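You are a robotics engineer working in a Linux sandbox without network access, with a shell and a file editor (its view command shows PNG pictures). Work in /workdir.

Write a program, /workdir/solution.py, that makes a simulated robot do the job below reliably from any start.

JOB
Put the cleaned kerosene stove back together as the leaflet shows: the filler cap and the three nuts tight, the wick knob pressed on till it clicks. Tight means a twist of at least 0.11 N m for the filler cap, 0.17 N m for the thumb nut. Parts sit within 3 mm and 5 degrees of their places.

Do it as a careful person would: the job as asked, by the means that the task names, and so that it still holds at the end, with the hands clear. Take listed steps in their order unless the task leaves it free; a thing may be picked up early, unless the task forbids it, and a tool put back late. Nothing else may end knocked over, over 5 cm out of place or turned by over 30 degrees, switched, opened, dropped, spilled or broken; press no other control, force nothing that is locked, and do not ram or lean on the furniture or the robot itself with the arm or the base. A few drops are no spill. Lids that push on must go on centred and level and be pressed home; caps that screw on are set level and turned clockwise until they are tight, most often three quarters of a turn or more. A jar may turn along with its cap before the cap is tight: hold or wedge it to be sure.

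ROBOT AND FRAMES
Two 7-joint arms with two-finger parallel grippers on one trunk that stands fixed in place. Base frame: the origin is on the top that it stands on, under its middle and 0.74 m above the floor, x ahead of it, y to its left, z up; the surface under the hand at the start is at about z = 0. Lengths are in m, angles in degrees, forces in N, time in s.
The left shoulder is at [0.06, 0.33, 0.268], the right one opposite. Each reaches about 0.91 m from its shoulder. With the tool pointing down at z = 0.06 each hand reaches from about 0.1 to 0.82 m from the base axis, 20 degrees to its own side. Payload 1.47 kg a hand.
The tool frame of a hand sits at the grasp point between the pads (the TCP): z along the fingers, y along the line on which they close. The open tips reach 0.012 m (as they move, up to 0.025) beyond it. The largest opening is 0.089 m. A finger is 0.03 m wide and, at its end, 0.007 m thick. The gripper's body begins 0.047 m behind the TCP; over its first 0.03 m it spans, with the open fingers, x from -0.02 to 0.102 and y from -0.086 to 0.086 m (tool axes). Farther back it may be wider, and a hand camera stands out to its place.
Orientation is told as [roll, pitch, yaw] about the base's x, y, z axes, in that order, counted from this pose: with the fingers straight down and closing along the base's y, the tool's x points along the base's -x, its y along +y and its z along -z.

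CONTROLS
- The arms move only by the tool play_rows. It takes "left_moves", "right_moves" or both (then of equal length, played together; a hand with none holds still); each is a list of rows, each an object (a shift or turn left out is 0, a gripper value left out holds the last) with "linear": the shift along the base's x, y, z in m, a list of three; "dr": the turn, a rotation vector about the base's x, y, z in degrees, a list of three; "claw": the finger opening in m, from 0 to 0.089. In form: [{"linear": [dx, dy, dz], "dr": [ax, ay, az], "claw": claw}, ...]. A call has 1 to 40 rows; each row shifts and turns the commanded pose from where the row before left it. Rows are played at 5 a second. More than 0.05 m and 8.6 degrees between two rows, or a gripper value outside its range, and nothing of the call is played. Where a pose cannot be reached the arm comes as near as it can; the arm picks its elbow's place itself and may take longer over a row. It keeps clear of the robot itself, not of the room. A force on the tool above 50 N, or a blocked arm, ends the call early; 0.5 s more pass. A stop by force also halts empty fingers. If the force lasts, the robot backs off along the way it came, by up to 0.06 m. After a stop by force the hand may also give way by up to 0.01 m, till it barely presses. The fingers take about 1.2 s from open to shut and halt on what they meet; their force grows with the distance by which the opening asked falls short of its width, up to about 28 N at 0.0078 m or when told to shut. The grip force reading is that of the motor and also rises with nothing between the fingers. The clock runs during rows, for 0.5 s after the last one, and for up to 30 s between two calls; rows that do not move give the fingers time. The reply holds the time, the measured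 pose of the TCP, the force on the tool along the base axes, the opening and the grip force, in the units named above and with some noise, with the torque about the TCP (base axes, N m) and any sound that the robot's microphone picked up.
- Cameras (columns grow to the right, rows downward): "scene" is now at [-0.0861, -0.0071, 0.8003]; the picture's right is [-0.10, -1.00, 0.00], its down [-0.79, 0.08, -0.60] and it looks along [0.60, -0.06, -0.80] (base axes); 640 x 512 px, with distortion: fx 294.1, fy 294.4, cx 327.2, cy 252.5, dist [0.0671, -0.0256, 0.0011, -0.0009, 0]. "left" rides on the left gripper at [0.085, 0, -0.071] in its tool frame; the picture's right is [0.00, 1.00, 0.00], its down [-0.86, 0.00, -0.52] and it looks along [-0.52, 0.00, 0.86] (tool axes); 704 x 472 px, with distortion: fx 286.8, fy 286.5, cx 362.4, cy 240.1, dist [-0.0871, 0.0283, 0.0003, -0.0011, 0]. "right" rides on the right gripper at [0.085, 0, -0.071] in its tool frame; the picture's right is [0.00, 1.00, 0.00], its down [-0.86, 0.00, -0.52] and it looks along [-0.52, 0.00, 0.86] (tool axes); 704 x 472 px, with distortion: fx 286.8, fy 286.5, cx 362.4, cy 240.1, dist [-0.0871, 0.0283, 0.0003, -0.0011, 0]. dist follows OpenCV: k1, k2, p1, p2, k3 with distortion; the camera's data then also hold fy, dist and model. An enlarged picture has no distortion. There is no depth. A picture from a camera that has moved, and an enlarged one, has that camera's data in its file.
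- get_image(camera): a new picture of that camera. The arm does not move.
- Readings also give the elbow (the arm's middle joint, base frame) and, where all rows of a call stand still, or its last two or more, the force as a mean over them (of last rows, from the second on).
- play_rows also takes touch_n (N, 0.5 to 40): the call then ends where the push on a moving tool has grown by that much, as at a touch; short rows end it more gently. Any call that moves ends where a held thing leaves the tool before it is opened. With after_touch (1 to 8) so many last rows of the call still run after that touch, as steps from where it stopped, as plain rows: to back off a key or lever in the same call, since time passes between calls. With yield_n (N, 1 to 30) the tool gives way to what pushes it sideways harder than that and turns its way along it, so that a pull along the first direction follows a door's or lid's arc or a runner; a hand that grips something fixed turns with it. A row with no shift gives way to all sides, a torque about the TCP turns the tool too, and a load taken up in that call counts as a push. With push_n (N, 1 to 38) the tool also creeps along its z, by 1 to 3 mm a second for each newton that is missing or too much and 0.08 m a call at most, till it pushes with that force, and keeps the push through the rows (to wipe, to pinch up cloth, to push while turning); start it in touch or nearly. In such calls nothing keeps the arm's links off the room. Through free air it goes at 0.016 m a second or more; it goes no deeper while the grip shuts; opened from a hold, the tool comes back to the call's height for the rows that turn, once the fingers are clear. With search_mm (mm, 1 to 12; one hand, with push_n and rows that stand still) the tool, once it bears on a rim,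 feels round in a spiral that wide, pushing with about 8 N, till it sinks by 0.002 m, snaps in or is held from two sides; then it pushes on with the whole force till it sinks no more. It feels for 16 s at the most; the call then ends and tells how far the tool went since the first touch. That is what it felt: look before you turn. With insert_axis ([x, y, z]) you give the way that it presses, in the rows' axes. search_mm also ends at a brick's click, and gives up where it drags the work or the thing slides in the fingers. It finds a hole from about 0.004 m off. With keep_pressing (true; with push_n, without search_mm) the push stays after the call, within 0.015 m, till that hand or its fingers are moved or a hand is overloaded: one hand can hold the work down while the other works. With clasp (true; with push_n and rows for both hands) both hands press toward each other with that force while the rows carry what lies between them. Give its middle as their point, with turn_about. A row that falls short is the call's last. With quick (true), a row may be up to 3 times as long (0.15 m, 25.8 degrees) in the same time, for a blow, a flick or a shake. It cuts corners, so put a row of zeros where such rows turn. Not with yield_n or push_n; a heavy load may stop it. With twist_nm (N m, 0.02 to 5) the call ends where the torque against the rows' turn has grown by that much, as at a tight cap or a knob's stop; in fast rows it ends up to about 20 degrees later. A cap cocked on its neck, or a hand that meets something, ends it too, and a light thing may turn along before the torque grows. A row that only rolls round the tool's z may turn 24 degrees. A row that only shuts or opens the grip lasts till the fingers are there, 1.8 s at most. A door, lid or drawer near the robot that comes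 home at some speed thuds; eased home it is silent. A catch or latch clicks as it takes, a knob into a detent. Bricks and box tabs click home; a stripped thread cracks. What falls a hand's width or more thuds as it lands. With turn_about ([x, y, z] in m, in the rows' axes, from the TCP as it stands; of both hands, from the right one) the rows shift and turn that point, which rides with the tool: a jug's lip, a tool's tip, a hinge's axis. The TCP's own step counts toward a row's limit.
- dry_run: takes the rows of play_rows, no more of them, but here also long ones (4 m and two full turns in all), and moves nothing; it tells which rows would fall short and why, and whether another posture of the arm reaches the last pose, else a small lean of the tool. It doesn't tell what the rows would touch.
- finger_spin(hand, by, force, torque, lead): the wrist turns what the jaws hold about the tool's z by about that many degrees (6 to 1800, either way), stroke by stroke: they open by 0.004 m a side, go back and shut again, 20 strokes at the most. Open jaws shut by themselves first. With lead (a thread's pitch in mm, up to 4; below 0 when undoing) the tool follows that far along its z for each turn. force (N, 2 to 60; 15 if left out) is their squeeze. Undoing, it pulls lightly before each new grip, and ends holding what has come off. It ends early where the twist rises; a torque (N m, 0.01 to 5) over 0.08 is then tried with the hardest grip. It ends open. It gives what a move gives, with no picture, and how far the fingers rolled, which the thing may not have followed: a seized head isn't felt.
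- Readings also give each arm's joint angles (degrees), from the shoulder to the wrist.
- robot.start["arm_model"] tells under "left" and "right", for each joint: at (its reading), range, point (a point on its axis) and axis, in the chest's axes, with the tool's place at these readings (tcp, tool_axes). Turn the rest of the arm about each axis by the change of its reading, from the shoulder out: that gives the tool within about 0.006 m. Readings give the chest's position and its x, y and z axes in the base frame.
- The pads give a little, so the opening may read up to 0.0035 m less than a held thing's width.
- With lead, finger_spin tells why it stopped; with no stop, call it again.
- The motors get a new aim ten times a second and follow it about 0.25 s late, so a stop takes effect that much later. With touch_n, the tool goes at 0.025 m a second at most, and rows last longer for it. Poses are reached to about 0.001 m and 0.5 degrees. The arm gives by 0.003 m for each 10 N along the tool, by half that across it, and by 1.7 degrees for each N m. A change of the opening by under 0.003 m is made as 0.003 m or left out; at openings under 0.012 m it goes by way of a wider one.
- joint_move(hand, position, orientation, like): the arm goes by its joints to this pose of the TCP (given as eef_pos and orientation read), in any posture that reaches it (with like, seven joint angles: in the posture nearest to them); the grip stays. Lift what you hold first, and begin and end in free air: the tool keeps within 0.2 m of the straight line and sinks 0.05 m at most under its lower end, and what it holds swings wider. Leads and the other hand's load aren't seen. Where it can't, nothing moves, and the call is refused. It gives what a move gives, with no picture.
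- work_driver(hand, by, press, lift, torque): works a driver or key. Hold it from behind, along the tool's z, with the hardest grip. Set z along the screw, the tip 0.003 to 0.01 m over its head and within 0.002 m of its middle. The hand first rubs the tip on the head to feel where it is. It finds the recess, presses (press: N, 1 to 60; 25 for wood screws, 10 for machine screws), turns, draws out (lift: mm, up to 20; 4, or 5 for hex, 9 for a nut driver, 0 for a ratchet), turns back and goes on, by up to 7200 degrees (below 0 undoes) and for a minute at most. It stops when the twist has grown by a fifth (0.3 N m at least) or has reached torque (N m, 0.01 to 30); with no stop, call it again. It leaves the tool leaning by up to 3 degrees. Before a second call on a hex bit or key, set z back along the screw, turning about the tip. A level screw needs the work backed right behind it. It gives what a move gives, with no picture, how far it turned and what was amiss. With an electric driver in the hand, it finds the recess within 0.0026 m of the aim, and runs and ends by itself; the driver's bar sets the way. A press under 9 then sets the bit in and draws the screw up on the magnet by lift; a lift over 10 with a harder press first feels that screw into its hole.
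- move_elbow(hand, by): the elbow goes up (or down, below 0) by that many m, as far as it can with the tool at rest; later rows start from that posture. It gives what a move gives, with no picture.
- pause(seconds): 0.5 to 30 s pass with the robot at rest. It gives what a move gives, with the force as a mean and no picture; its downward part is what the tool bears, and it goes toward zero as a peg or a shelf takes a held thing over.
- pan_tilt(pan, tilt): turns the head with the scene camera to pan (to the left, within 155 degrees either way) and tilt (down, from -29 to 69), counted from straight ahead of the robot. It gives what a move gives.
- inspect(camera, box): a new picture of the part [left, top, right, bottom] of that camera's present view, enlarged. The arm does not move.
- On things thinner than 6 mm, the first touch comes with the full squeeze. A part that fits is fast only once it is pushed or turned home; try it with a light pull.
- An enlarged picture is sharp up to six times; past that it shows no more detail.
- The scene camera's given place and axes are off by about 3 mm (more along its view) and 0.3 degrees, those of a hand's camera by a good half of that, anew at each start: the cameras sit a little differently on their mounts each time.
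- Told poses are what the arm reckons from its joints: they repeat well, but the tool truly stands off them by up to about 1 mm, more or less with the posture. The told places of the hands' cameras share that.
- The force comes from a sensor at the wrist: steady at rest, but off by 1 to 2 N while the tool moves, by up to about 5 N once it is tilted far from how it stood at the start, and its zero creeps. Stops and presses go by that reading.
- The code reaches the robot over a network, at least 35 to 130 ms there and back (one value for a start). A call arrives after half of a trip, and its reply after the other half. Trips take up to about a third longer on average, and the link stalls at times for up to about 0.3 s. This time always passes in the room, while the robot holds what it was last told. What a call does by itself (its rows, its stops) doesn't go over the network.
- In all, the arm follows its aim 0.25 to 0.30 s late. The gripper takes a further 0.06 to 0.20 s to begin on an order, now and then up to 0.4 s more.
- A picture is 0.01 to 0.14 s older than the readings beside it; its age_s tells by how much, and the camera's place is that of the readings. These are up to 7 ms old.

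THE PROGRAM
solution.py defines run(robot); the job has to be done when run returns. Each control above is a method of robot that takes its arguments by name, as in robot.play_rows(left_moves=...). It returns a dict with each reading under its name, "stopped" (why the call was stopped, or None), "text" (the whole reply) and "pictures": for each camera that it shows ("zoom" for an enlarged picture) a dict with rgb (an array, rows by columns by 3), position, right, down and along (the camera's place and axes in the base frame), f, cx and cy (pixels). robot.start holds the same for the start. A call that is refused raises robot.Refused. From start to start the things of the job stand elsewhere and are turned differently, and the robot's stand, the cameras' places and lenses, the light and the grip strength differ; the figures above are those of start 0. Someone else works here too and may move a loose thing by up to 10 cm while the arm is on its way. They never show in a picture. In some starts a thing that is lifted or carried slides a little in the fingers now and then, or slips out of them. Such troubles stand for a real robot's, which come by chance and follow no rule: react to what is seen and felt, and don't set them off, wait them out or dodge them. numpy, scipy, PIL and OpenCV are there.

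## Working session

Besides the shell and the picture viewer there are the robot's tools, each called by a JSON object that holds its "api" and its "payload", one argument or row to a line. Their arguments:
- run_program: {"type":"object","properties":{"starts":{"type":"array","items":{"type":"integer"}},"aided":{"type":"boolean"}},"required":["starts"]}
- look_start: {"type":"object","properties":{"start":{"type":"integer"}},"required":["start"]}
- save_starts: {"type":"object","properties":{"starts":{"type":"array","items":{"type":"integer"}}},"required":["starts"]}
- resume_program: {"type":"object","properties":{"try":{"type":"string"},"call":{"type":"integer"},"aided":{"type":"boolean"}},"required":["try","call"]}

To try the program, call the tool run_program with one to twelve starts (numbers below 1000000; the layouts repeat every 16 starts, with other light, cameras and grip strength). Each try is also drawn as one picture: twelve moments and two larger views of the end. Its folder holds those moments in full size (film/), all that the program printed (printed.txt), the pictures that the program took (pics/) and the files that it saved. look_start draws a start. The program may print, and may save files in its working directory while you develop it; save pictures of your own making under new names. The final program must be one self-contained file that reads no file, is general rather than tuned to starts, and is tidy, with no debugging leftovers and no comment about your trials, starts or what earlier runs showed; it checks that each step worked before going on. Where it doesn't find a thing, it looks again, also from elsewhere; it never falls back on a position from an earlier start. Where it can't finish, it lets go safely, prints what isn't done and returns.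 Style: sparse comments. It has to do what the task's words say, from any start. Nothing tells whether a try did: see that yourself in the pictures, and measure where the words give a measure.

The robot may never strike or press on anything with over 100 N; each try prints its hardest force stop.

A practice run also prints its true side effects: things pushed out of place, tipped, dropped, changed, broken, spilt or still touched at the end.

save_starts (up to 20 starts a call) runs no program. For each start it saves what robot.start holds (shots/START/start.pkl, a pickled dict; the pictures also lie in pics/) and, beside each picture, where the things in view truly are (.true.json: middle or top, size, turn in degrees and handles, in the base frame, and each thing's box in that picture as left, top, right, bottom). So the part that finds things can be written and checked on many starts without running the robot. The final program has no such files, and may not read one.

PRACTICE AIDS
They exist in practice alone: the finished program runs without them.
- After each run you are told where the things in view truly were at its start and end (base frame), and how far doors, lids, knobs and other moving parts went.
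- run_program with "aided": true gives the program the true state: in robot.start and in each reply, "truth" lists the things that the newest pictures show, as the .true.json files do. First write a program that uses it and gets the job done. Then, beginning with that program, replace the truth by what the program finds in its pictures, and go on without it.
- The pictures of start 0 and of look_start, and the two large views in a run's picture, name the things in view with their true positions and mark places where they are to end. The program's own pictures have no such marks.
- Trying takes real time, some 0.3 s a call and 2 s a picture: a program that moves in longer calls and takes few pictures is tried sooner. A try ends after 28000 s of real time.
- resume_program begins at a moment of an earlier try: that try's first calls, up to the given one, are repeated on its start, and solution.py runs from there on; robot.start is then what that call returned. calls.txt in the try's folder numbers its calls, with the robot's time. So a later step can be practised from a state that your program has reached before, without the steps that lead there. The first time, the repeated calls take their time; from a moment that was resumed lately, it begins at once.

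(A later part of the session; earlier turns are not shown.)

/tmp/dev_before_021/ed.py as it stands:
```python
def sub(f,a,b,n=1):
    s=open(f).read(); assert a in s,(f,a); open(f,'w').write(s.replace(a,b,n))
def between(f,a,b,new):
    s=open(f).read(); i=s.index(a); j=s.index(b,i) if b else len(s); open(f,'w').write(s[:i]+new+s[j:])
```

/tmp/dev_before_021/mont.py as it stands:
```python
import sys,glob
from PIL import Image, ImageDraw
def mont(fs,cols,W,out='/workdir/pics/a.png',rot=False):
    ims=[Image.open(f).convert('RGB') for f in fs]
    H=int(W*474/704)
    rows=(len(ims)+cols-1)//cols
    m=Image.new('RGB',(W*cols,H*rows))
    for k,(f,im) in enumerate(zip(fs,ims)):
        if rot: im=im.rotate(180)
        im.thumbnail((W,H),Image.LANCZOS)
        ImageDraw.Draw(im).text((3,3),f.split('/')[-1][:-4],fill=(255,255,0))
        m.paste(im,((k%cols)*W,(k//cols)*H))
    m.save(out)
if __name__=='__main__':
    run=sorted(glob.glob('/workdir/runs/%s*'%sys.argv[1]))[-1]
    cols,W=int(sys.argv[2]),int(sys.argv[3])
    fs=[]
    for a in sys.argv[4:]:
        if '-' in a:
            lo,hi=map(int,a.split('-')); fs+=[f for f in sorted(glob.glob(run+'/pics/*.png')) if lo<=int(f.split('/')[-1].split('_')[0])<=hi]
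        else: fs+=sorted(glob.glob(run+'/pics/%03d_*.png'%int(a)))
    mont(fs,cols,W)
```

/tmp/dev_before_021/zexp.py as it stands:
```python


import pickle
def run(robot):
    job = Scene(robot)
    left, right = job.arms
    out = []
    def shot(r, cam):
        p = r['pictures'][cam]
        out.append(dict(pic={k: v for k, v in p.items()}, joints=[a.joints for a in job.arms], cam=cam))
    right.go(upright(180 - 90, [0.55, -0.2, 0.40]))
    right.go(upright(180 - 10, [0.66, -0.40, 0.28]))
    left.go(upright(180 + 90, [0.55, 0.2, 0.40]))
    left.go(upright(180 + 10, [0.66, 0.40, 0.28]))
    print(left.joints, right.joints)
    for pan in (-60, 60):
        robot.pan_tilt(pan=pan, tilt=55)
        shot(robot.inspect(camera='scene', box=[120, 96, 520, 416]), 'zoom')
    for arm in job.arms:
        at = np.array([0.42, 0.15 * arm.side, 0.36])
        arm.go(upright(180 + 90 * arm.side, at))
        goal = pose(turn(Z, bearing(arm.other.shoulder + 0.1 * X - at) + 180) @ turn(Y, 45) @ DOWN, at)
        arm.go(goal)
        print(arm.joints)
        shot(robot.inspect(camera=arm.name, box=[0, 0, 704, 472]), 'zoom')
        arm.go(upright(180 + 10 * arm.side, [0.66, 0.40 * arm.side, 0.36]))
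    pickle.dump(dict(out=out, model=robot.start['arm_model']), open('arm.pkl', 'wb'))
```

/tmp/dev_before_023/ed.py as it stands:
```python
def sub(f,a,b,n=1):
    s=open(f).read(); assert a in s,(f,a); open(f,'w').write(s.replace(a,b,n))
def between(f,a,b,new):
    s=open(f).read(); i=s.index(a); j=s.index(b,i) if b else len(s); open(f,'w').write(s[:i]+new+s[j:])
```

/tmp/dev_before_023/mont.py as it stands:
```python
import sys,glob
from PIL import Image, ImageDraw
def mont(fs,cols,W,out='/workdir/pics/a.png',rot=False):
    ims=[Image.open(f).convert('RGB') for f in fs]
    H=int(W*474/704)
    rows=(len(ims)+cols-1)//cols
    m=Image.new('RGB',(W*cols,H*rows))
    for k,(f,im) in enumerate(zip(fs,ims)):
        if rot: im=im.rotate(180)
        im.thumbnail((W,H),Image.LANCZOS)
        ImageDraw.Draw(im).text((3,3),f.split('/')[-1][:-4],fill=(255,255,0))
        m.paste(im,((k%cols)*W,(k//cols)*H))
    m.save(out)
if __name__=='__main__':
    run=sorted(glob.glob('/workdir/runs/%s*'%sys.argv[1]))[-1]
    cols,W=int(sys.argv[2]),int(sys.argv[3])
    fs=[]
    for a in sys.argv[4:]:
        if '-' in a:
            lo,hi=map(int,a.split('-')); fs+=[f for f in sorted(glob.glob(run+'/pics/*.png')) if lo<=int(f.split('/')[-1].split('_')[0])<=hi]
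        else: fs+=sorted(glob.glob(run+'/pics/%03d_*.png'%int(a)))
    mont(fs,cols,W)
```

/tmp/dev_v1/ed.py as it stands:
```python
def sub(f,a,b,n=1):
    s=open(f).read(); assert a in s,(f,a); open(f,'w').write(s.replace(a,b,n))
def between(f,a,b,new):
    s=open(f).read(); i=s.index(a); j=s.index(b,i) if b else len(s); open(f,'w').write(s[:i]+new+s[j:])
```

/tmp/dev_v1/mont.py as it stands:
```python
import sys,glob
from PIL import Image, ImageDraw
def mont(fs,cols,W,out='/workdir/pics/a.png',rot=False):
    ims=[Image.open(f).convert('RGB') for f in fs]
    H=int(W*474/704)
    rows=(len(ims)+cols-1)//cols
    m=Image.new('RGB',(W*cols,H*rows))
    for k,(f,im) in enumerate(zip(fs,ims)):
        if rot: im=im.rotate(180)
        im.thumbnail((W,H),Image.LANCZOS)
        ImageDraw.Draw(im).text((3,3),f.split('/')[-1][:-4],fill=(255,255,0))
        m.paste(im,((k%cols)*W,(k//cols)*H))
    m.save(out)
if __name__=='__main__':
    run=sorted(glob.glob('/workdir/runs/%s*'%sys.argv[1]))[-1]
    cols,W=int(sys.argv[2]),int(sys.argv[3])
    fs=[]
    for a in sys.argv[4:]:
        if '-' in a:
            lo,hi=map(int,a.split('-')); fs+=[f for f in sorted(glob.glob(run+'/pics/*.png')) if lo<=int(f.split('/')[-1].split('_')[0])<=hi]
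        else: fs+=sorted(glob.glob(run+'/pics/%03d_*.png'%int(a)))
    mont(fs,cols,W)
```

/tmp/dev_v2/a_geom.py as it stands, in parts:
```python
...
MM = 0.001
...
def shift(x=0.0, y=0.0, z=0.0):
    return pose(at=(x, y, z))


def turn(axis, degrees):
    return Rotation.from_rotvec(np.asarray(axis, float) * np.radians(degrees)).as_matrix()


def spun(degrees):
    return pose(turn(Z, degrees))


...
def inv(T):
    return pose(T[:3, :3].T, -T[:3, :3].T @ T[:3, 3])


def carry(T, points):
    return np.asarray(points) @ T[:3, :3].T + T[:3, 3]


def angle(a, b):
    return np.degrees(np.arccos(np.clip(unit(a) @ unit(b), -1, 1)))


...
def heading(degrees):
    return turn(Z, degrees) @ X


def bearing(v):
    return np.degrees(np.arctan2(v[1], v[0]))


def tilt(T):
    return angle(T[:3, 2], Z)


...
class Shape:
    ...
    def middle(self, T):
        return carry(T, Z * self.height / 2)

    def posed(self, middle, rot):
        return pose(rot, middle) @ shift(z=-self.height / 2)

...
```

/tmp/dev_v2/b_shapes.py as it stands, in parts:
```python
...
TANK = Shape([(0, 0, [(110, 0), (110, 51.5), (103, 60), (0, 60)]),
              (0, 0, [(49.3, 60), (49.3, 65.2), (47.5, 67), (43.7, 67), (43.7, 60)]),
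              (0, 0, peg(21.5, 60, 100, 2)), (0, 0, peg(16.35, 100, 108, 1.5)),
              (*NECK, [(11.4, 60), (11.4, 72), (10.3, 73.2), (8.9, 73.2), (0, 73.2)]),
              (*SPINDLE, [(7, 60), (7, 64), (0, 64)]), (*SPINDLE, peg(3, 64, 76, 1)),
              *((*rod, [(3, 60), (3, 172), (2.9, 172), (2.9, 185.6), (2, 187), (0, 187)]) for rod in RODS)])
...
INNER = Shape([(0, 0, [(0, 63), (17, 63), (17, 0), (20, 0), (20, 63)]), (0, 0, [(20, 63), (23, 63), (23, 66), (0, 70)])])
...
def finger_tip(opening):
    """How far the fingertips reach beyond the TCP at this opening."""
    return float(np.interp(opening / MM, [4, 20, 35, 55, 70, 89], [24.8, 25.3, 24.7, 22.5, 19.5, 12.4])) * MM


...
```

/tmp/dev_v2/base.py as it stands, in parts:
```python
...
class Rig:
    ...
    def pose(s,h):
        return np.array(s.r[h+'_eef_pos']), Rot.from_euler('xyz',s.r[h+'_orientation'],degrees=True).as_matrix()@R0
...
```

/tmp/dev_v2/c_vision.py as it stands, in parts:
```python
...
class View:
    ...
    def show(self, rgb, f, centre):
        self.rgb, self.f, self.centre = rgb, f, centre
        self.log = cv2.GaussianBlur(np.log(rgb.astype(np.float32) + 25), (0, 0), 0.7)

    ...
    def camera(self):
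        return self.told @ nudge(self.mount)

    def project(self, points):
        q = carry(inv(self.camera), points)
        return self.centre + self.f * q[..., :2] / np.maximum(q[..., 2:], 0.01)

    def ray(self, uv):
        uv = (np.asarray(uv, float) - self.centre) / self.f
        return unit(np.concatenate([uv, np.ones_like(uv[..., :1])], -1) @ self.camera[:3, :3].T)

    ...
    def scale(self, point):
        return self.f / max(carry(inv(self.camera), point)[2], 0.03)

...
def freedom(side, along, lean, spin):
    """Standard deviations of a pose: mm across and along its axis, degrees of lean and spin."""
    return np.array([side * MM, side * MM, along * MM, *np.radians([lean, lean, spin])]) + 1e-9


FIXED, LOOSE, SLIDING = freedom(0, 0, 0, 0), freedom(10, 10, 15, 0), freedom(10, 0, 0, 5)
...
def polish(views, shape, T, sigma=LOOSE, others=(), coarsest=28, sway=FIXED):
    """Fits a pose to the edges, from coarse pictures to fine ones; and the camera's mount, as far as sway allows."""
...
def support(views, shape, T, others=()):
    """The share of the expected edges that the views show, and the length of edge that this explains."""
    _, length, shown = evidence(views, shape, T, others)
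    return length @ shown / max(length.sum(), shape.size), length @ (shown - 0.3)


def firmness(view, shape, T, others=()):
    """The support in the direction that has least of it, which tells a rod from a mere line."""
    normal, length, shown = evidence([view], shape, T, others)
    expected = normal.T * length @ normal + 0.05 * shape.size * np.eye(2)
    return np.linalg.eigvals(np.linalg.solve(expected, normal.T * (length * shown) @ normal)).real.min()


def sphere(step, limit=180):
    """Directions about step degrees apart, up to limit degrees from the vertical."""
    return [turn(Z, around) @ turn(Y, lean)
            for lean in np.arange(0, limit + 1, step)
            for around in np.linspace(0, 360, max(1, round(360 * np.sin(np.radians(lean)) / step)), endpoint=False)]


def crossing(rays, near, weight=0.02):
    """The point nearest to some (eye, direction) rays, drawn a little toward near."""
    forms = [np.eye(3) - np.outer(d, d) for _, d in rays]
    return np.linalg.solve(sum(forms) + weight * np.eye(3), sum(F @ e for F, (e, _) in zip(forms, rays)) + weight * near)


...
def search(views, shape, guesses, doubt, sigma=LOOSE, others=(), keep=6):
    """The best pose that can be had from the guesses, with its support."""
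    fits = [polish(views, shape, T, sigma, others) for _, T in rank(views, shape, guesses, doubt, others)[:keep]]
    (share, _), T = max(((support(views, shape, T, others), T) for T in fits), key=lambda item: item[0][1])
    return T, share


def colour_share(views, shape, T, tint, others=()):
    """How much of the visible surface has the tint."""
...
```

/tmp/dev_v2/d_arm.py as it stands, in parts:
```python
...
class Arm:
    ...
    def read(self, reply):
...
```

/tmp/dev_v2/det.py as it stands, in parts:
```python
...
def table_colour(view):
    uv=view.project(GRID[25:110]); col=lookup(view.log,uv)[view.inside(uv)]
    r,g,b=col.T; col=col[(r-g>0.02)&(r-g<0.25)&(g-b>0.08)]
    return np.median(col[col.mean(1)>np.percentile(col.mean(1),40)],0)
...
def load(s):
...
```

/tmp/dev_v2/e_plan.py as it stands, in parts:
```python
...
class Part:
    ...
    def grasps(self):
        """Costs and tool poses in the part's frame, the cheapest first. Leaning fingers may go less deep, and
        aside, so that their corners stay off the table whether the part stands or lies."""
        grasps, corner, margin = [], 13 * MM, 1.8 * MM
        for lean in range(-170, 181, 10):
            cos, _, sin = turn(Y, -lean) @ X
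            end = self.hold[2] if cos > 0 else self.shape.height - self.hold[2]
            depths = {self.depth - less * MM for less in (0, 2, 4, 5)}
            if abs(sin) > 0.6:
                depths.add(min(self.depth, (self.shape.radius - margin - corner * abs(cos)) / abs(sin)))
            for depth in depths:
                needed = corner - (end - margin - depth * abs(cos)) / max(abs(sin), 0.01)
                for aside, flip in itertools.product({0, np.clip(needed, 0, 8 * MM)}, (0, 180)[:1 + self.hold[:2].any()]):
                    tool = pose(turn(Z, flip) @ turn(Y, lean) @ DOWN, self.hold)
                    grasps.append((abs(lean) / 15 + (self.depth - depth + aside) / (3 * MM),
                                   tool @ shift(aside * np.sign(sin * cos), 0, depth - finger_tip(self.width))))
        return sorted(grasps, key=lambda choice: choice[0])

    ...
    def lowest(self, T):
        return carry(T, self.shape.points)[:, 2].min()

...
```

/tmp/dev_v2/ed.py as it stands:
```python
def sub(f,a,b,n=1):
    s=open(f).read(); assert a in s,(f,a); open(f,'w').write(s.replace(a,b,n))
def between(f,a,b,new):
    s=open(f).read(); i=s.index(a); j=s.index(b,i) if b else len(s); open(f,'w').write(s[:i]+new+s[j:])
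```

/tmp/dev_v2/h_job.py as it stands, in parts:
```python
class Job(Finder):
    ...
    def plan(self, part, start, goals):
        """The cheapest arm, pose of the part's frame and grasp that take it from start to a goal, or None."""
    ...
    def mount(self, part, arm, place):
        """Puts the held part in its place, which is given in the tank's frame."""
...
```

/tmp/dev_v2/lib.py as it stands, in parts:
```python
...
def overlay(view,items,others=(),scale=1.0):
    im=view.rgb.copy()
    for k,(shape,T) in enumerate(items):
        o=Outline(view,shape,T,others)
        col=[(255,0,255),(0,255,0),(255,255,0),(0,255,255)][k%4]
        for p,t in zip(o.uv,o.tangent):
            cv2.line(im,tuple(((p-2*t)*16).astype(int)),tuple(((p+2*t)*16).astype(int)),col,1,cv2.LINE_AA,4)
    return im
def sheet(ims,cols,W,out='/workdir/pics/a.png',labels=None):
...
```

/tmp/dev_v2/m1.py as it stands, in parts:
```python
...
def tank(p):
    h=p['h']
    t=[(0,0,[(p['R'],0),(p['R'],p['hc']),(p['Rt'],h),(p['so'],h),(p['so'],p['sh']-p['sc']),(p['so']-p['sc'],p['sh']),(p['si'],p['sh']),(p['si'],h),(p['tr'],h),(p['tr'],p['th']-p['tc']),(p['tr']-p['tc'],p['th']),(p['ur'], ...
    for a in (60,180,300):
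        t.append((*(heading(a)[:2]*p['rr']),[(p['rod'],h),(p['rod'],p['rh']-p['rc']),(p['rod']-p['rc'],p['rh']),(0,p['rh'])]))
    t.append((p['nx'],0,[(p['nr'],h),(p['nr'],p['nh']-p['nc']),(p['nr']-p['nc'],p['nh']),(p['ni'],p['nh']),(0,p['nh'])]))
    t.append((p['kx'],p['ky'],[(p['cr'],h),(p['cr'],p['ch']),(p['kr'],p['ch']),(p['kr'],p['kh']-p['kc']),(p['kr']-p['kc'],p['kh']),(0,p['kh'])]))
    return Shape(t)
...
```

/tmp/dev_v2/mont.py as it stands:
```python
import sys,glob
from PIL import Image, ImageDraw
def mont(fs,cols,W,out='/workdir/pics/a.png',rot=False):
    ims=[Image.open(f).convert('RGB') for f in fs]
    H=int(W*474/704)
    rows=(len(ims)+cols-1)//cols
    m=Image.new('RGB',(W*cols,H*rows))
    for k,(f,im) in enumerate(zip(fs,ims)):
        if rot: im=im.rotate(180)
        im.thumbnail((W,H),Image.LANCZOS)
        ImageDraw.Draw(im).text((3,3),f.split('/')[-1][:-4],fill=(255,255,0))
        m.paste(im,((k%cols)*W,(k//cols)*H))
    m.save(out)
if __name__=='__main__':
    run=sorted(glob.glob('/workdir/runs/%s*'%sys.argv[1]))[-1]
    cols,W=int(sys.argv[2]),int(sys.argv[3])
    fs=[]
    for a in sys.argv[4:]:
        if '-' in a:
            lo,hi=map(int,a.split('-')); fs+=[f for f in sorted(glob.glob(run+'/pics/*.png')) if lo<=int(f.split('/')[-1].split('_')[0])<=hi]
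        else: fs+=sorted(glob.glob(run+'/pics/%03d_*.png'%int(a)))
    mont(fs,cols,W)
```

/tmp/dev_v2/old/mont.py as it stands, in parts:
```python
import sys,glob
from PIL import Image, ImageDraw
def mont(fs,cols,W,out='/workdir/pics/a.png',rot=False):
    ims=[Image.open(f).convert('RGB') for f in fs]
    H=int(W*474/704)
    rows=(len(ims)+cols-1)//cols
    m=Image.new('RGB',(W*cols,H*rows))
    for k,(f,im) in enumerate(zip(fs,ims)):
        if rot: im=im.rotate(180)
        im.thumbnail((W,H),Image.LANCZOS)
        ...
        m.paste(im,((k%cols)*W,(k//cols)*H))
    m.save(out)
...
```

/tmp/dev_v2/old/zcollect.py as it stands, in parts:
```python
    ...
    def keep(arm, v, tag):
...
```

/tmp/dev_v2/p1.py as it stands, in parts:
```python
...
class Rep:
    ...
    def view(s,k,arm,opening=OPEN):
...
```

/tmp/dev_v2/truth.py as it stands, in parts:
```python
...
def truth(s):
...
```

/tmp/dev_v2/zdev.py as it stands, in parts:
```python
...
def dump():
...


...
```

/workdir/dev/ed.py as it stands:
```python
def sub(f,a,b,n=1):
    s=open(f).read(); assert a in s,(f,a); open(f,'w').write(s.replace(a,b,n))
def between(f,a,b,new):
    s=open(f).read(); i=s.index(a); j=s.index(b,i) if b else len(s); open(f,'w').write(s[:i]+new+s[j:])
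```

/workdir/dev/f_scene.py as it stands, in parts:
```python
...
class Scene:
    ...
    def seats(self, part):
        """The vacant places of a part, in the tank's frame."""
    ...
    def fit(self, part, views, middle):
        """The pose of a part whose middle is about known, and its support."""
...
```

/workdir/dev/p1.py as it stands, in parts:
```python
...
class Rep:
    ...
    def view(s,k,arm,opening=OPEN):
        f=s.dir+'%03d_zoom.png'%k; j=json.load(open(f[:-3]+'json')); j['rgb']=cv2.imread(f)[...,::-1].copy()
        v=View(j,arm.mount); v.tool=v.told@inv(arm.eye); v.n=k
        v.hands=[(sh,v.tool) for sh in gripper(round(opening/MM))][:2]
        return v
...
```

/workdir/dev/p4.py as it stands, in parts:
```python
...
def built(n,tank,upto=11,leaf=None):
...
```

```bash
cd /workdir/dev; python3 - <<'EOF'
from ed import *
sub('e_plan.py','''                for aside, flip in itertools.product({0, np.clip(needed, 0, 8 * MM)}, (0, 180)[:1 + self.hold[:2].any()]):
''','''                asides = {0, np.clip(needed, 0, 8 * MM), *(by * MM for by in (-6, -3, 4, 8) if self.tries > 1)}
                for aside, flip in itertools.product(asides, (0, 180)[:1 + self.hold[:2].any()]):
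''')
sub('e_plan.py','(self.depth - depth + aside) / (3 * MM)','(self.depth - depth + abs(aside)) / (3 * MM)')
sub('e_plan.py','aside * np.sign(sin * cos), 0','np.copysign(1, sin * cos) * aside, 0')
EOF
cat > p5.py <<'EOF'
exec(open('/workdir/dev/p4.py').read().split("if __name__=='__main__':\n    job=built")[0])
job=built(4,pose(turn(Z,81+180),(0.53,0.03,0)),11,pose(turn(Z,84-90),(0.216,0.024,0))@shift(x=0.097))
nut=job.parts[11]; nut.tries=int(sys.argv[1]); goals=[job.tank@P for P in job.seats(nut)]
print('tries',nut.tries,len(nut.grasps()))
for rad in (123,127,132,140):
    row=[]; t0=time.time()
    for b in (0,45,90,135,180):
        nut.at=pose(at=job.tank[:3,3]+rad*MM*heading(b)); p=job.plan(nut,nut.at,goals)
        if not p: row.append('-'); continue
        arm,T,g=p; q=carry(inv(g),nut.hold)
        row.append('%s%.0f/a%.0f/d%.1f'%(arm.name[0],angle(g[:3,2],-Z),q[0]*1e3,(finger_tip(nut.width)-q[2])*1e3))
    print(rad,row,'%.0fs'%(time.time()-t0),flush=True)
EOF
export OMP_NUM_THREADS=1 OPENBLAS_NUM_THREADS=1; (timeout 550 python3 p5.py 1 > /tmp/a.txt 2>&1 & timeout 550 python3 p5.py 2 > /tmp/b.txt 2>&1; wait); cat /tmp/a.txt /tmp/b.txt
```

```text
tries 1 273
123 ['-', 'l40/a-0/d-0.5', 'l30/a0/d-1.5', '-', '-'] 10s
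127 ['-', 'l30/a0/d1.5', 'l30/a0/d1.5', 'r30/a0/d1.5', '-'] 11s
132 ['-', 'l30/a0/d1.5', 'l30/a0/d1.5', 'r20/a0/d-0.5', '-'] 10s
140 ['-', 'l20/a0/d3.5', 'l20/a0/d3.5', 'r20/a0/d3.5', '-'] 9s
tries 2 834
123 ['-', 'l30/a-3/d-0.5', 'l30/a-3/d-0.5', 'r30/a-6/d-1.5', '-'] 37s
127 ['-', 'l30/a0/d1.5', 'l30/a0/d1.5', 'r20/a-6/d-0.5', '-'] 35s
132 ['-', 'l30/a0/d1.5', 'l30/a0/d1.5', 'r20/a-6/d1.5', '-'] 34s
140 ['-', 'l20/a0/d3.5', 'l20/a0/d3.5', 'r20/a0/d3.5', '-'] 23s
```

```bash
cd /workdir/dev; for n in 114 112; do ls ../runs/029_start$n/pics | grep png | sed 's/_zoom.png//' | sort -n | awk -v n=$n '(n==114 && $1>=560 && $1<1000) || (n==112 && $1>=330 && $1<800)' | tr '\n' ' '; echo; echo; done; cat zexp.py | head -30
```

```text
568 569 571 582 583 588 599 602 604 605 608 617 618 619 634 638 684 731 747 748 751 760 761 762 778 782 828 874 912 913 918 921 924 927 936 939 941 942 946 956 957 958 974 979 

336 337 340 343 346 350 353 354 355 356 357 358 359 360 361 362 363 367 370 372 375 377 378 379 380 381 383 384 385 386 387 388 391 394 397 400 418 420 421 422 423 424 425 426 427 428 429 430 434 436 437 438 439 440 441 442 443 445 446 447 450 452 454 457 459 460 461 462 463 464 466 467 468 469 470 473 476 479 484 503 505 508 511 520 521 522 526 527 528 540 541 547 557 558 559 563 564 565 578 579 584 588 591 596 607 608 609 613 614 615 628 629 634 644 645 646 663 664 667 670 672 675 684 685 686 704 705 712 714 716 719 721 722 723 724 725 726 727 728 729 730 732 735 737 738 739 740 741 742 743 744 745 746 747 750 753 755 759 761 762 763 764 765 766 767 768 769 770 771 778 781 784 788 791 792 797 



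def overturn(job, part, lean):
    job.study(part)
    spots = job.free_spots(part)
    goals = [raised(part.resting(spot, turn(Z, yaw) @ turn(Y, lean)), 7 * MM) for spot in spots for yaw in ((180, 130, 230) if lean == 90 else (0, 90, 180, 270))]
    plan = job.plan(part, part.at, goals)
    print('OVERTURN', part.name, lean, plan is not None)
    if not plan: return
    arm = plan[0]
    job.pick(part, *plan)
    T = job.placing(job.terrain(), arm, part, [raised(g, 2 * MM) for g in goals], arm.grasp)[1]
    job.travel(arm, raised(T, 0.045) @ arm.grasp)
    job.set_down(part, arm, T)


def run(robot):
    robot = spy(robot)
    job = Job(robot)
    try:
        job.attempt('survey', job.survey)
        save_state(job, robot, 0)
        for k, part in enumerate(job.parts):
            leans = {0: (90, 155), 1: (90, 155), 2: (90,), 5: (90,), 8: (90,), 11: (90, 155)}.get(k, ())
            print('==', k, part.name, 't', LOG.get('last', {}).get('time_s'))
            try:
                for lean in leans:
                    overturn(job, part, lean)
                if leans:
                    report(job, robot, [part])
```

```bash
cd /workdir/dev; python3 mont.py 029_start114 5 384 583 588 599 602 604 605 608 918 921 924 927 936 939 941 946
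```

```text
(no output)
```

View /workdir/pics/a.png

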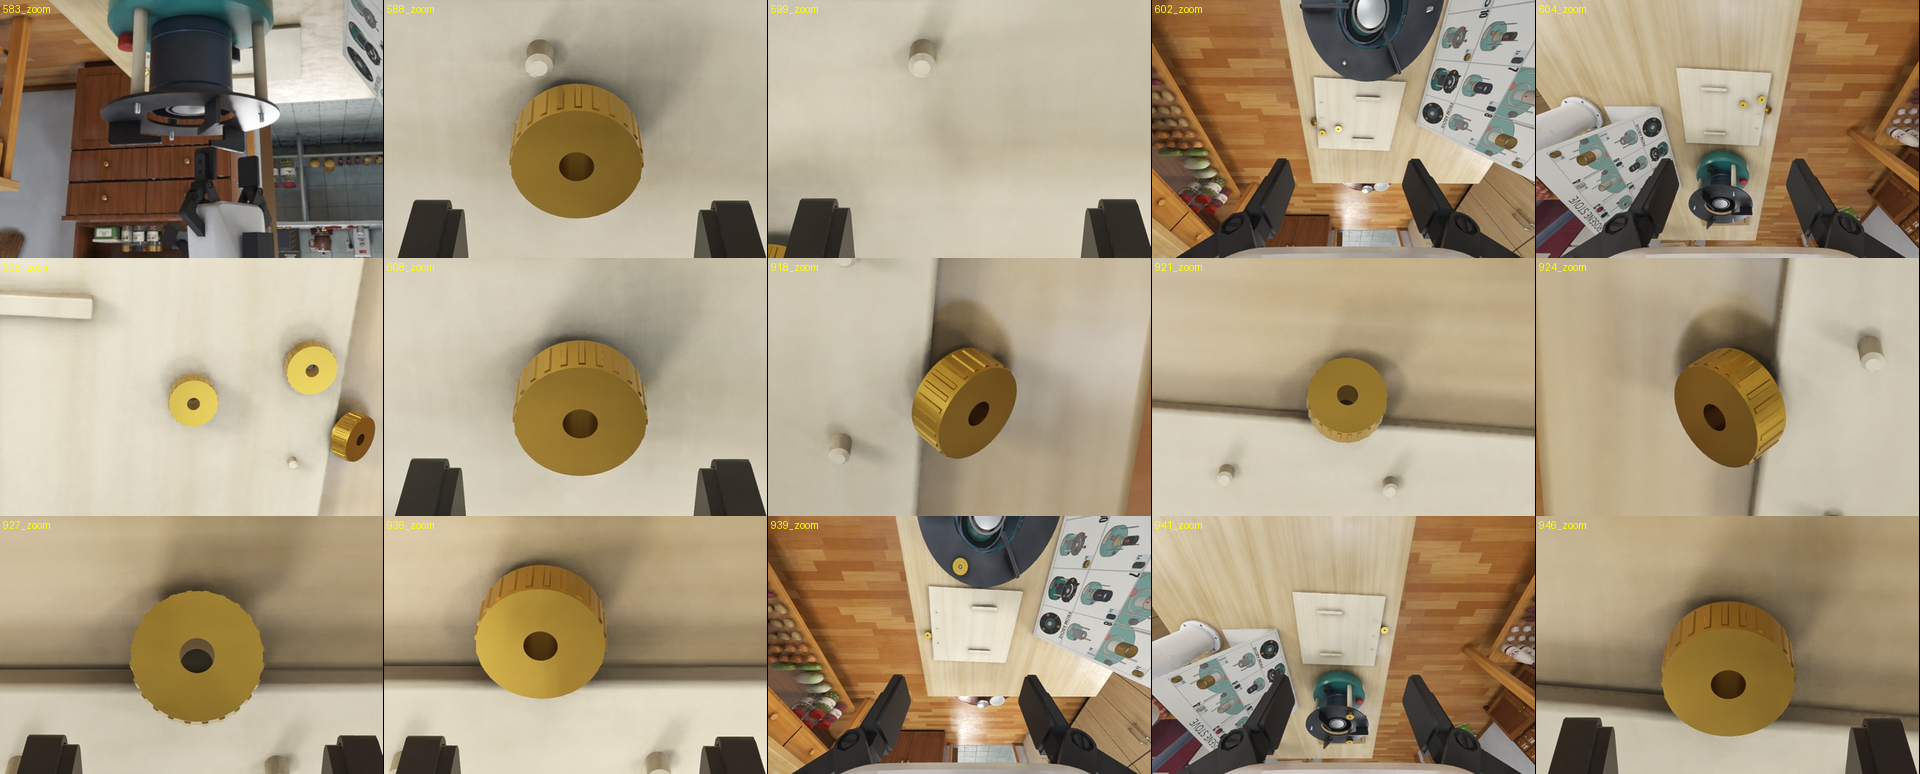

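```bash
cd /workdir/dev; python3 mont.py 029_start112 5 384 343 350 353 367 375 391 397 400 420 436 447 454 457 476 484 503 511 664 670 675 712 719 750 759 778
```

```text
(no output)
```

View /workdir/pics/a.png

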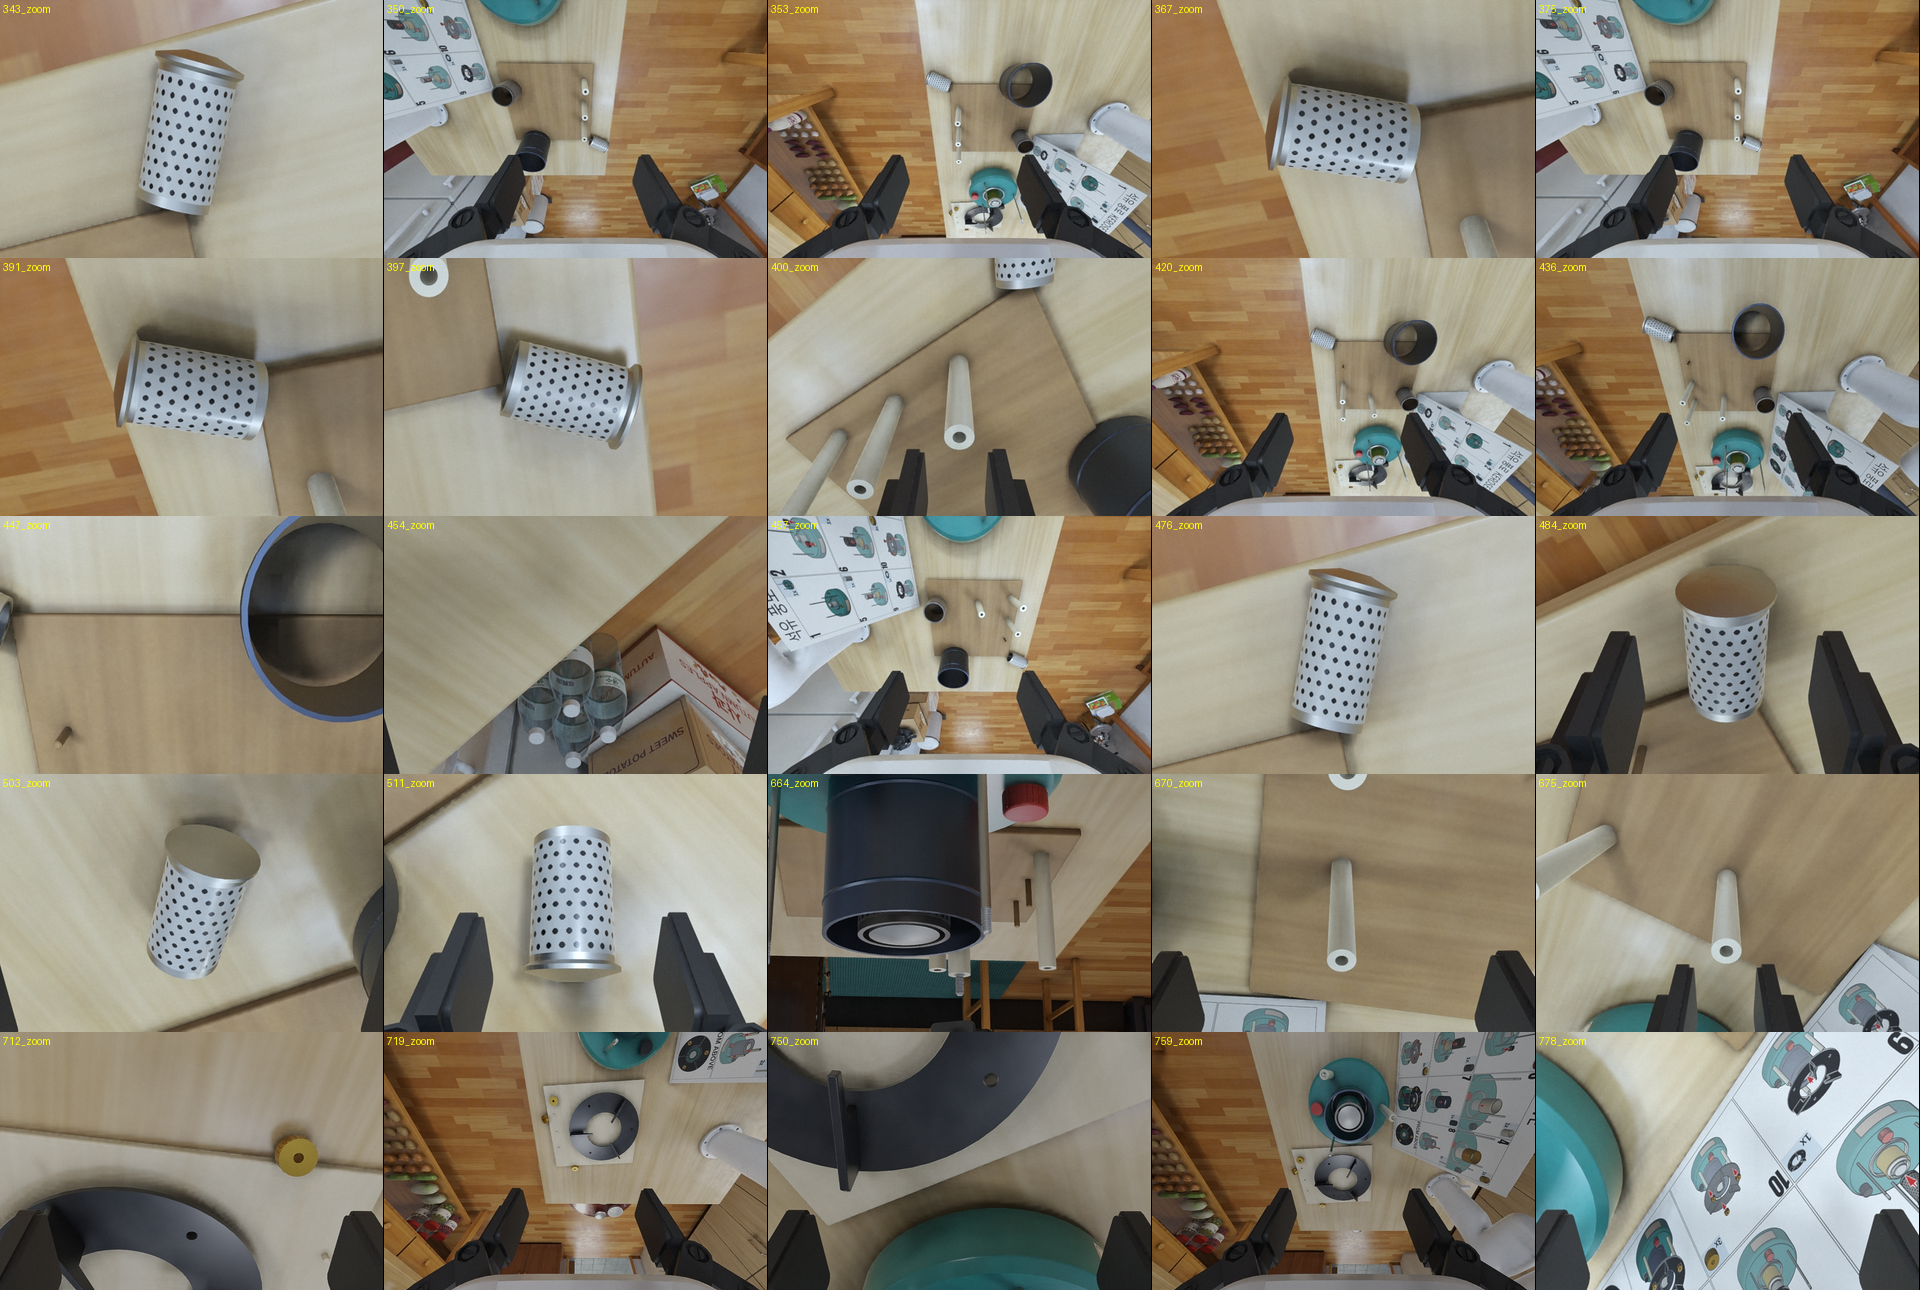

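```bash
cd /workdir/dev; cat > p6.py <<'EOF'
exec(open('/workdir/dev/p4.py').read().split("if __name__=='__main__':\n    job=built")[0])
r=Rep(0); r.dir='/workdir/runs/029_start112/pics/'
job=built(0,pose(turn(Z,91+180),(0.448,0.014,0)),4,pose(turn(Z,85-90),(0.187,-0.044,0))@shift(x=0.097))
for arm,k in ((r.R,350),(r.L,719)): arm.table=table_colour(r.view(k,arm))
def centre(vs): return crossing([(v.camera[:3,3],v.ray(np.array(v.rgb.shape[1::-1])/2)) for v in vs],np.zeros(3),1e-9)
ims=[]
for part,arm,sets in ((job.parts[4],r.R,((340,343,346),(367,370,372),(391,394,397),(447,450,452),(473,476,479),(503,505,508))),(job.parts[9],r.L,((712,714,716),(750,753,755),(778,781,784))),(job.parts[9],r.R,((667,670,672),))):
    for ks in sets:
        vs=[r.view(k,arm) for k in ks]
        for v in vs: v.table=arm.table
        m=centre(vs); T,sh=job.fit(part,vs,m)
        print(ks,'guess',(m*1e3).round(),'fit',(part.shape.middle(T)*1e3).round(),'tilt %.0f yaw %.0f share %.2f'%(tilt(T),bearing(T[:3,2]),sh),'each',[round(float(support([v],part.shape,T)[0]),2) for v in vs],'firm',[round(float(firmness(v,part.shape,T)),2) for v in vs],'tint %.2f low %.0f'%(colour_share(vs,part.shape,T,part.tint),part.lowest(T)*1e3))
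        if ks[0] in (340,367,473,712): ims.append(overlay(vs[1],[(part.shape,T)]))
sheet(ims,4,480)
EOF
python3 p6.py
```

```text
(340, 343, 346) guess [ 657. -465.   17.] fit [ 656. -462.   16.] tilt 87 yaw -28 share 0.39 each [0.45, 0.36, 0.37] firm [0.44, 0.31, 0.34] tint 0.89 low -5
(367, 370, 372) guess [ 658. -464.   15.] fit [ 653. -462.   18.] tilt 105 yaw 151 share 0.31 each [0.3, 0.32, 0.35] firm [0.25, 0.3, 0.33] tint 0.92 low -13
(391, 394, 397) guess [ 658. -464.   15.] fit [ 657. -462.    4.] tilt 88 yaw -22 share 0.33 each [0.29, 0.32, 0.35] firm [0.27, 0.3, 0.27] tint 0.87 low -18
(447, 450, 452) guess [ 408. -557.   11.] fit [ 409. -543.   25.] tilt 8 yaw 42 share 0.12 each [0.0, 0.05, 0.18] firm [0.0, 0.03, 0.1] tint 0.89 low -11
(473, 476, 479) guess [ 659. -465.   16.] fit [ 654. -464.   19.] tilt 100 yaw 158 share 0.36 each [0.29, 0.37, 0.44] firm [0.26, 0.33, 0.39] tint 0.93 low -10
(503, 505, 508) guess [ 534. -556.   22.] fit [ 532. -553.   20.] tilt 87 yaw -129 share 0.37 each [0.65, 0.31, 0.25] firm [0.61, 0.29, 0.19] tint 0.91 low -2
(712, 714, 716) guess [498. 414.   4.] fit [484. 413.   6.] tilt 90 yaw -176 share 0.35 each [0.36, 0.26, 0.43] firm [0.03, 0.02, 0.04] tint 0.91 low -2
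(750, 753, 755) guess [479. 158.   2.] fit [483. 149. -11.] tilt 72 yaw 171 share 0.25 each [0.51, 0.15, 0.1] firm [0.04, 0.02, 0.08] tint 0.74 low -37
(778, 781, 784) guess [ 312. -133.   57.] fit [ 314. -139.   26.] tilt 89 yaw 107 share 0.25 each [0.2, 0.34, 0.19] firm [0.19, 0.33, 0.11] tint 0.89 low 17
(667, 670, 672) guess [ 497. -252.   62.] fit [ 497. -250.   64.] tilt 0 yaw 0 share 0.54 each [0.51, 0.93, 0.16] firm [0.15, 0.83, 0.11] tint 0.97 low 8
```

View /workdir/pics/a.png

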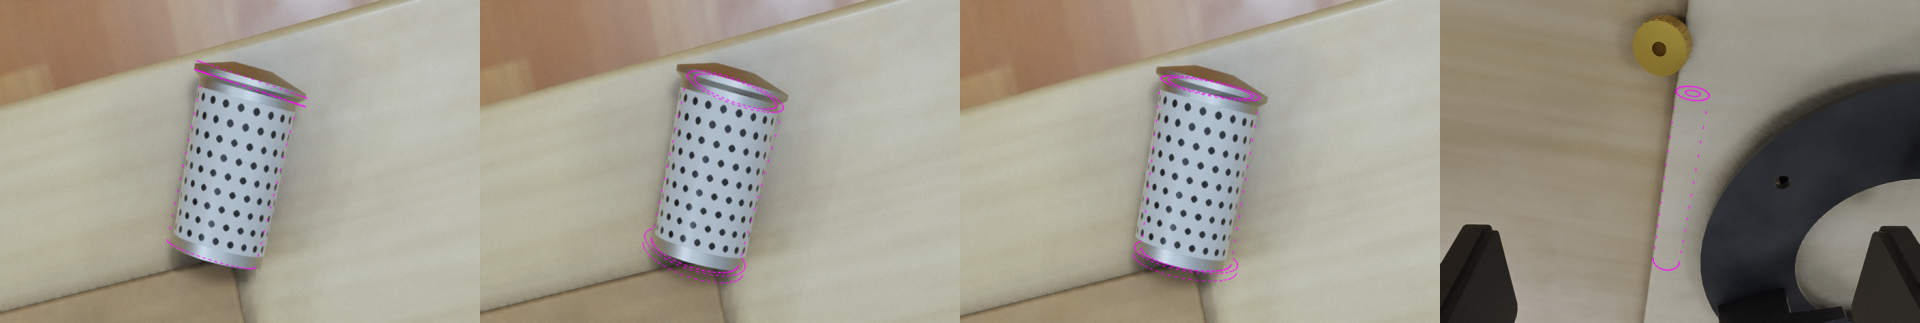

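```bash
cd /workdir/dev; cat > p7.py <<'EOF'
exec(open('/workdir/dev/p4.py').read().split("if __name__=='__main__':\n    job=built")[0])
def nums(r): return sorted(int(f.split('/')[-1].split('_')[0]) for f in glob.glob(r.dir+'*_zoom.json'))
def centre(vs): return crossing([(v.camera[:3,3],v.ray(np.array(v.rgb.shape[1::-1])/2)) for v in vs],np.zeros(3),1e-9)
def collect(run,n):
    r=Rep(n%16); r.dir=f'/workdir/runs/{run}_start{n}/pics/'; ks=nums(r); job=r.job
    cal=ks[2:5],ks[7:10]
    vs=[r.view(k,r.L) for k in cal[0]]; c=centre(vs)*[1,1,0]
    T=polish(vs,TANK,pose(at=c),freedom(10,0,0,0)); T=max((T@spun(a) for a in range(0,360,3)),key=lambda T:support(vs[:2],TANK,T)[1])
    for arm,kk in zip((r.L,r.R),cal): T=polish([r.view(k,arm) for k in kk],TANK,T,SLIDING,coarsest=40,sway=freedom(4,4,0.4,0.4))
    sets=[]
    for a,b,c in zip(ks,ks[1:],ks[2:]):
        if 250<a<560 and 2<=b-a<=3 and 2<=c-b<=3:
            vs=[r.view(k,r.R) for k in (a,b,c)]; m=centre(vs)
            miss=max(np.linalg.norm(v.project(m)-np.array(v.rgb.shape[1::-1])/2)/v.scale(m) for v in vs)
            if miss<0.012 and m[1]<-0.15 and 0.008<m[2]<0.03 and all(0.1<v.camera[2,3]<0.26 for v in vs): sets.append((n,(a,b,c),vs,m))
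    return sets
if __name__=='__main__':
    lying=[n for n in range(16) if any('inner' in t['name'] and t['tilt']>60 for t in truth(n))]; print(lying)
    out=[]
    for run,ns in (('025',range(96,108)),('029',range(108,120))):
        for n in ns:
            if n%16 in lying: out+=collect(run,n)
    print([(n,k) for n,k,_,_ in out]); pickle.dump(out,open('/tmp/inner.pkl','wb'))
    sheet([vs[1].rgb for _,_,vs,_ in out],6,240,labels=[(n,k[0]) for n,k,_,_ in out])
EOF
time python3 p7.py
```

```text
[0, 3, 15]
[(96, (376, 378, 380)), (96, (378, 380, 383)), (99, (335, 338, 341)), (99, (338, 341, 344)), (99, (412, 414, 417)), (111, (306, 308, 311)), (111, (403, 405, 407)), (111, (405, 407, 410)), (112, (503, 505, 508)), (112, (505, 508, 511)), (115, (320, 323, 326)), (115, (323, 326, 329))]
real	0m26.226s
user	0m24.270s
sys	0m2.014s
```

View /workdir/pics/a.png

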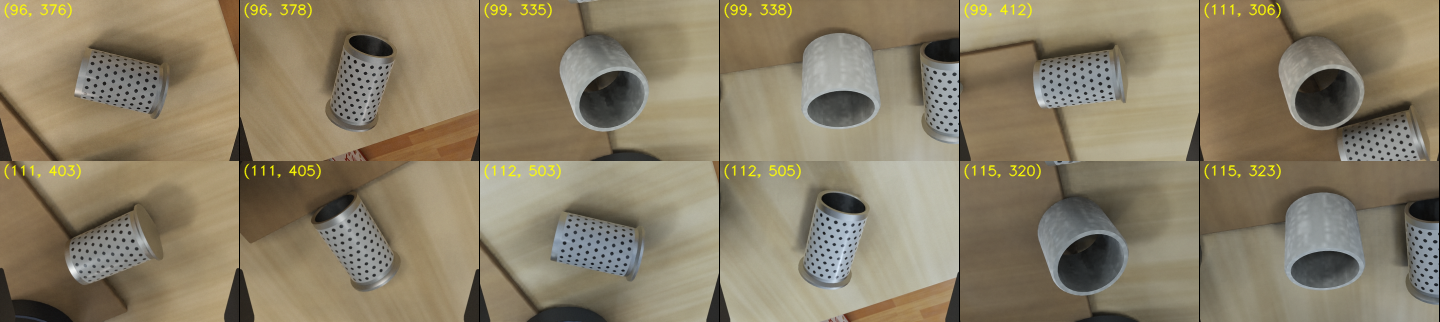

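```bash
cd /workdir/dev; python3 - <<'EOF'
from ed import *
sub('p7.py','miss<0.012','miss<0.03'); sub('p7.py','0.1<v.camera[2,3]<0.26','0.1<v.camera[2,3]<0.3'); sub('p7.py','2<=b-a<=3 and 2<=c-b<=3','2<=b-a<=4 and 2<=c-b<=4')
EOF
python3 p7.py; cat > p8.py <<'EOF'
exec(open('/workdir/dev/p7.py').read().split("if __name__=='__main__':\n    lying")[0])
sets=pickle.load(open('/tmp/inner.pkl','rb'))
seen=set(); keep=[]
for n,ks,vs,m in sets:
    if (n,ks[0]) in seen: continue
    seen|={(n,k) for k in ks}
    if (n,ks[0]) not in ((99,335),(111,306),(115,320)): keep.append((n,ks,vs,m))
def filled(v,m,size=4.5):
    k=int(size*MM*v.scale(m))//2*2+1; w=copy.copy(v)
    w.show(cv2.morphologyEx(v.rgb,cv2.MORPH_CLOSE,cv2.getStructuringElement(cv2.MORPH_ELLIPSE,(k,k))),v.f,v.centre); return w
def desc(T,vs): return '%s t%.0f y%.0f s%.2f'%((INNER.middle(T)*1e3).round().astype(int),tilt(T),bearing(T[:3,2]),support(vs,INNER,T)[0])
if __name__=='__main__':
  for n,ks,vs,m in keep[int(sys.argv[1])::2]:
    g=[INNER.posed(m,rot) for rot in sphere(15)]; d=0.008+0.2*INNER.size; fs=[filled(v,m) for v in vs]
    a,_=search(vs,INNER,g,d,LOOSE if 0 else freedom(10,10,15,0),(),8); b,_=search(fs,INNER,g,d,freedom(10,10,15,0),(),8)
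    c,_=search(fs,INNER,g,d,freedom(10,10,15,0),(),30)
    print(n,ks[0],'now',desc(a,vs),'| filled',desc(b,fs),'| 30',desc(c,fs),flush=True)
EOF
export OMP_NUM_THREADS=1 OPENBLAS_NUM_THREADS=1; (python3 p8.py 0 > /tmp/a.txt 2>&1 & python3 p8.py 1 > /tmp/b.txt 2>&1; wait); cat /tmp/a.txt /tmp/b.txt | sort -n
```

```text
[0, 3, 15]
[(96, (264, 268, 271)), (96, (268, 271, 275)), (96, (376, 378, 380)), (96, (378, 380, 383)), (99, (335, 338, 341)), (99, (338, 341, 344)), (99, (412, 414, 417)), (111, (306, 308, 311)), (111, (403, 405, 407)), (111, (405, 407, 410)), (112, (503, 505, 508)), (112, (505, 508, 511)), (115, (320, 323, 326)), (115, (323, 326, 329)), (115, (400, 402, 406))]
96 264 now [ 517 -175   32] t151 y-90 s0.26 | filled [ 521 -175   21] t12 y125 s0.21 | 30 [ 510 -178   21] t18 y65 s0.24
96 376 now [ 556 -566   21] t87 y-129 s0.59 | filled [ 556 -566   21] t87 y-129 s0.46 | 30 [ 556 -566   21] t87 y-129 s0.46
99 412 now [ 670 -414   22] t87 y-87 s0.64 | filled [ 670 -414   22] t87 y-87 s0.46 | 30 [ 670 -414   22] t87 y-87 s0.46
111 403 now [ 492 -534   22] t87 y-86 s0.55 | filled [ 492 -534   22] t87 y-86 s0.41 | 30 [ 492 -534   22] t87 y-86 s0.41
112 503 now [ 531 -553   22] t87 y-129 s0.55 | filled [ 531 -553   22] t87 y-129 s0.46 | 30 [ 531 -553   22] t87 y-129 s0.46
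115 400 now [ 671 -414   22] t87 y-86 s0.59 | filled [ 671 -414   22] t87 y-86 s0.44 | 30 [ 671 -414   22] t87 y-86 s0.44
```

```bash
cd /workdir/dev; cat > p9.py <<'EOF'
exec(open('/workdir/dev/p8.py').read().split("if __name__=='__main__':\n  for n,ks")[0])
r=Rep(0); r.dir='/workdir/runs/029_start112/pics/'
r.R.mount[:]=[s for s in sets if s[0]==112][0][2][0].mount; print(r.R.mount*1e3)
ims=[]
for ks in ((340,343,346),(367,370,372),(391,394,397),(473,476,479)):
    vs=[r.view(k,r.R) for k in ks]; m=np.array([0.656,-0.465,0.021])
    g=[INNER.posed(m,rot) for rot in sphere(15)]; d=0.008+0.2*INNER.size
    a,_=search(vs,INNER,g,d,freedom(10,10,15,0),(),8)
    T0=INNER.posed(m,turn(Z,-23)@turn(Y,87)); b=polish(vs,INNER,T0,freedom(10,10,15,0),coarsest=80)
    print(ks,'search',desc(a,vs),'| from truth',desc(b,vs),'| alone',[desc(polish([v],INNER,T0,freedom(3,3,3,0),coarsest=80),[v]) for v in vs],[(v.camera[:3,3]*1e3).round() for v in vs][:0])
    if ks[0]==367: ims=[overlay(v,[(INNER,b)]) for v in vs]
sheet(ims,3,600)
EOF
python3 p9.py
```

```text
[ 0.7945  0.4944 -0.9189 -0.1755  1.9685  1.1089]
(340, 343, 346) search [ 652 -460   15] t98 y-19 s0.32 | from truth [ 655 -465   21] t87 y-26 s0.57 | alone ['[ 655 -466   24] t87 y-26 s0.68', '[ 655 -465   24] t86 y-26 s0.71', '[ 655 -464   25] t86 y-25 s0.57'] []
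(367, 370, 372) search [ 652 -460   16] t100 y-19 s0.33 | from truth [ 655 -465   22] t88 y-26 s0.55 | alone ['[ 655 -466   24] t87 y-25 s0.69', '[ 656 -465   24] t86 y-26 s0.73', '[ 656 -464   26] t86 y-25 s0.57'] []
(391, 394, 397) search [ 655 -465   20] t87 y-27 s0.46 | from truth [ 655 -465   21] t87 y-26 s0.57 | alone ['[ 655 -466   24] t87 y-25 s0.70', '[ 655 -465   23] t86 y-26 s0.72', '[ 656 -464   25] t86 y-25 s0.54'] []
(473, 476, 479) search [ 657 -466    9] t103 y156 s0.32 | from truth [ 655 -465   21] t87 y-26 s0.60 | alone ['[ 655 -466   24] t87 y-26 s0.68', '[ 655 -465   23] t86 y-26 s0.70', '[ 655 -464   26] t86 y-25 s0.56'] []
```

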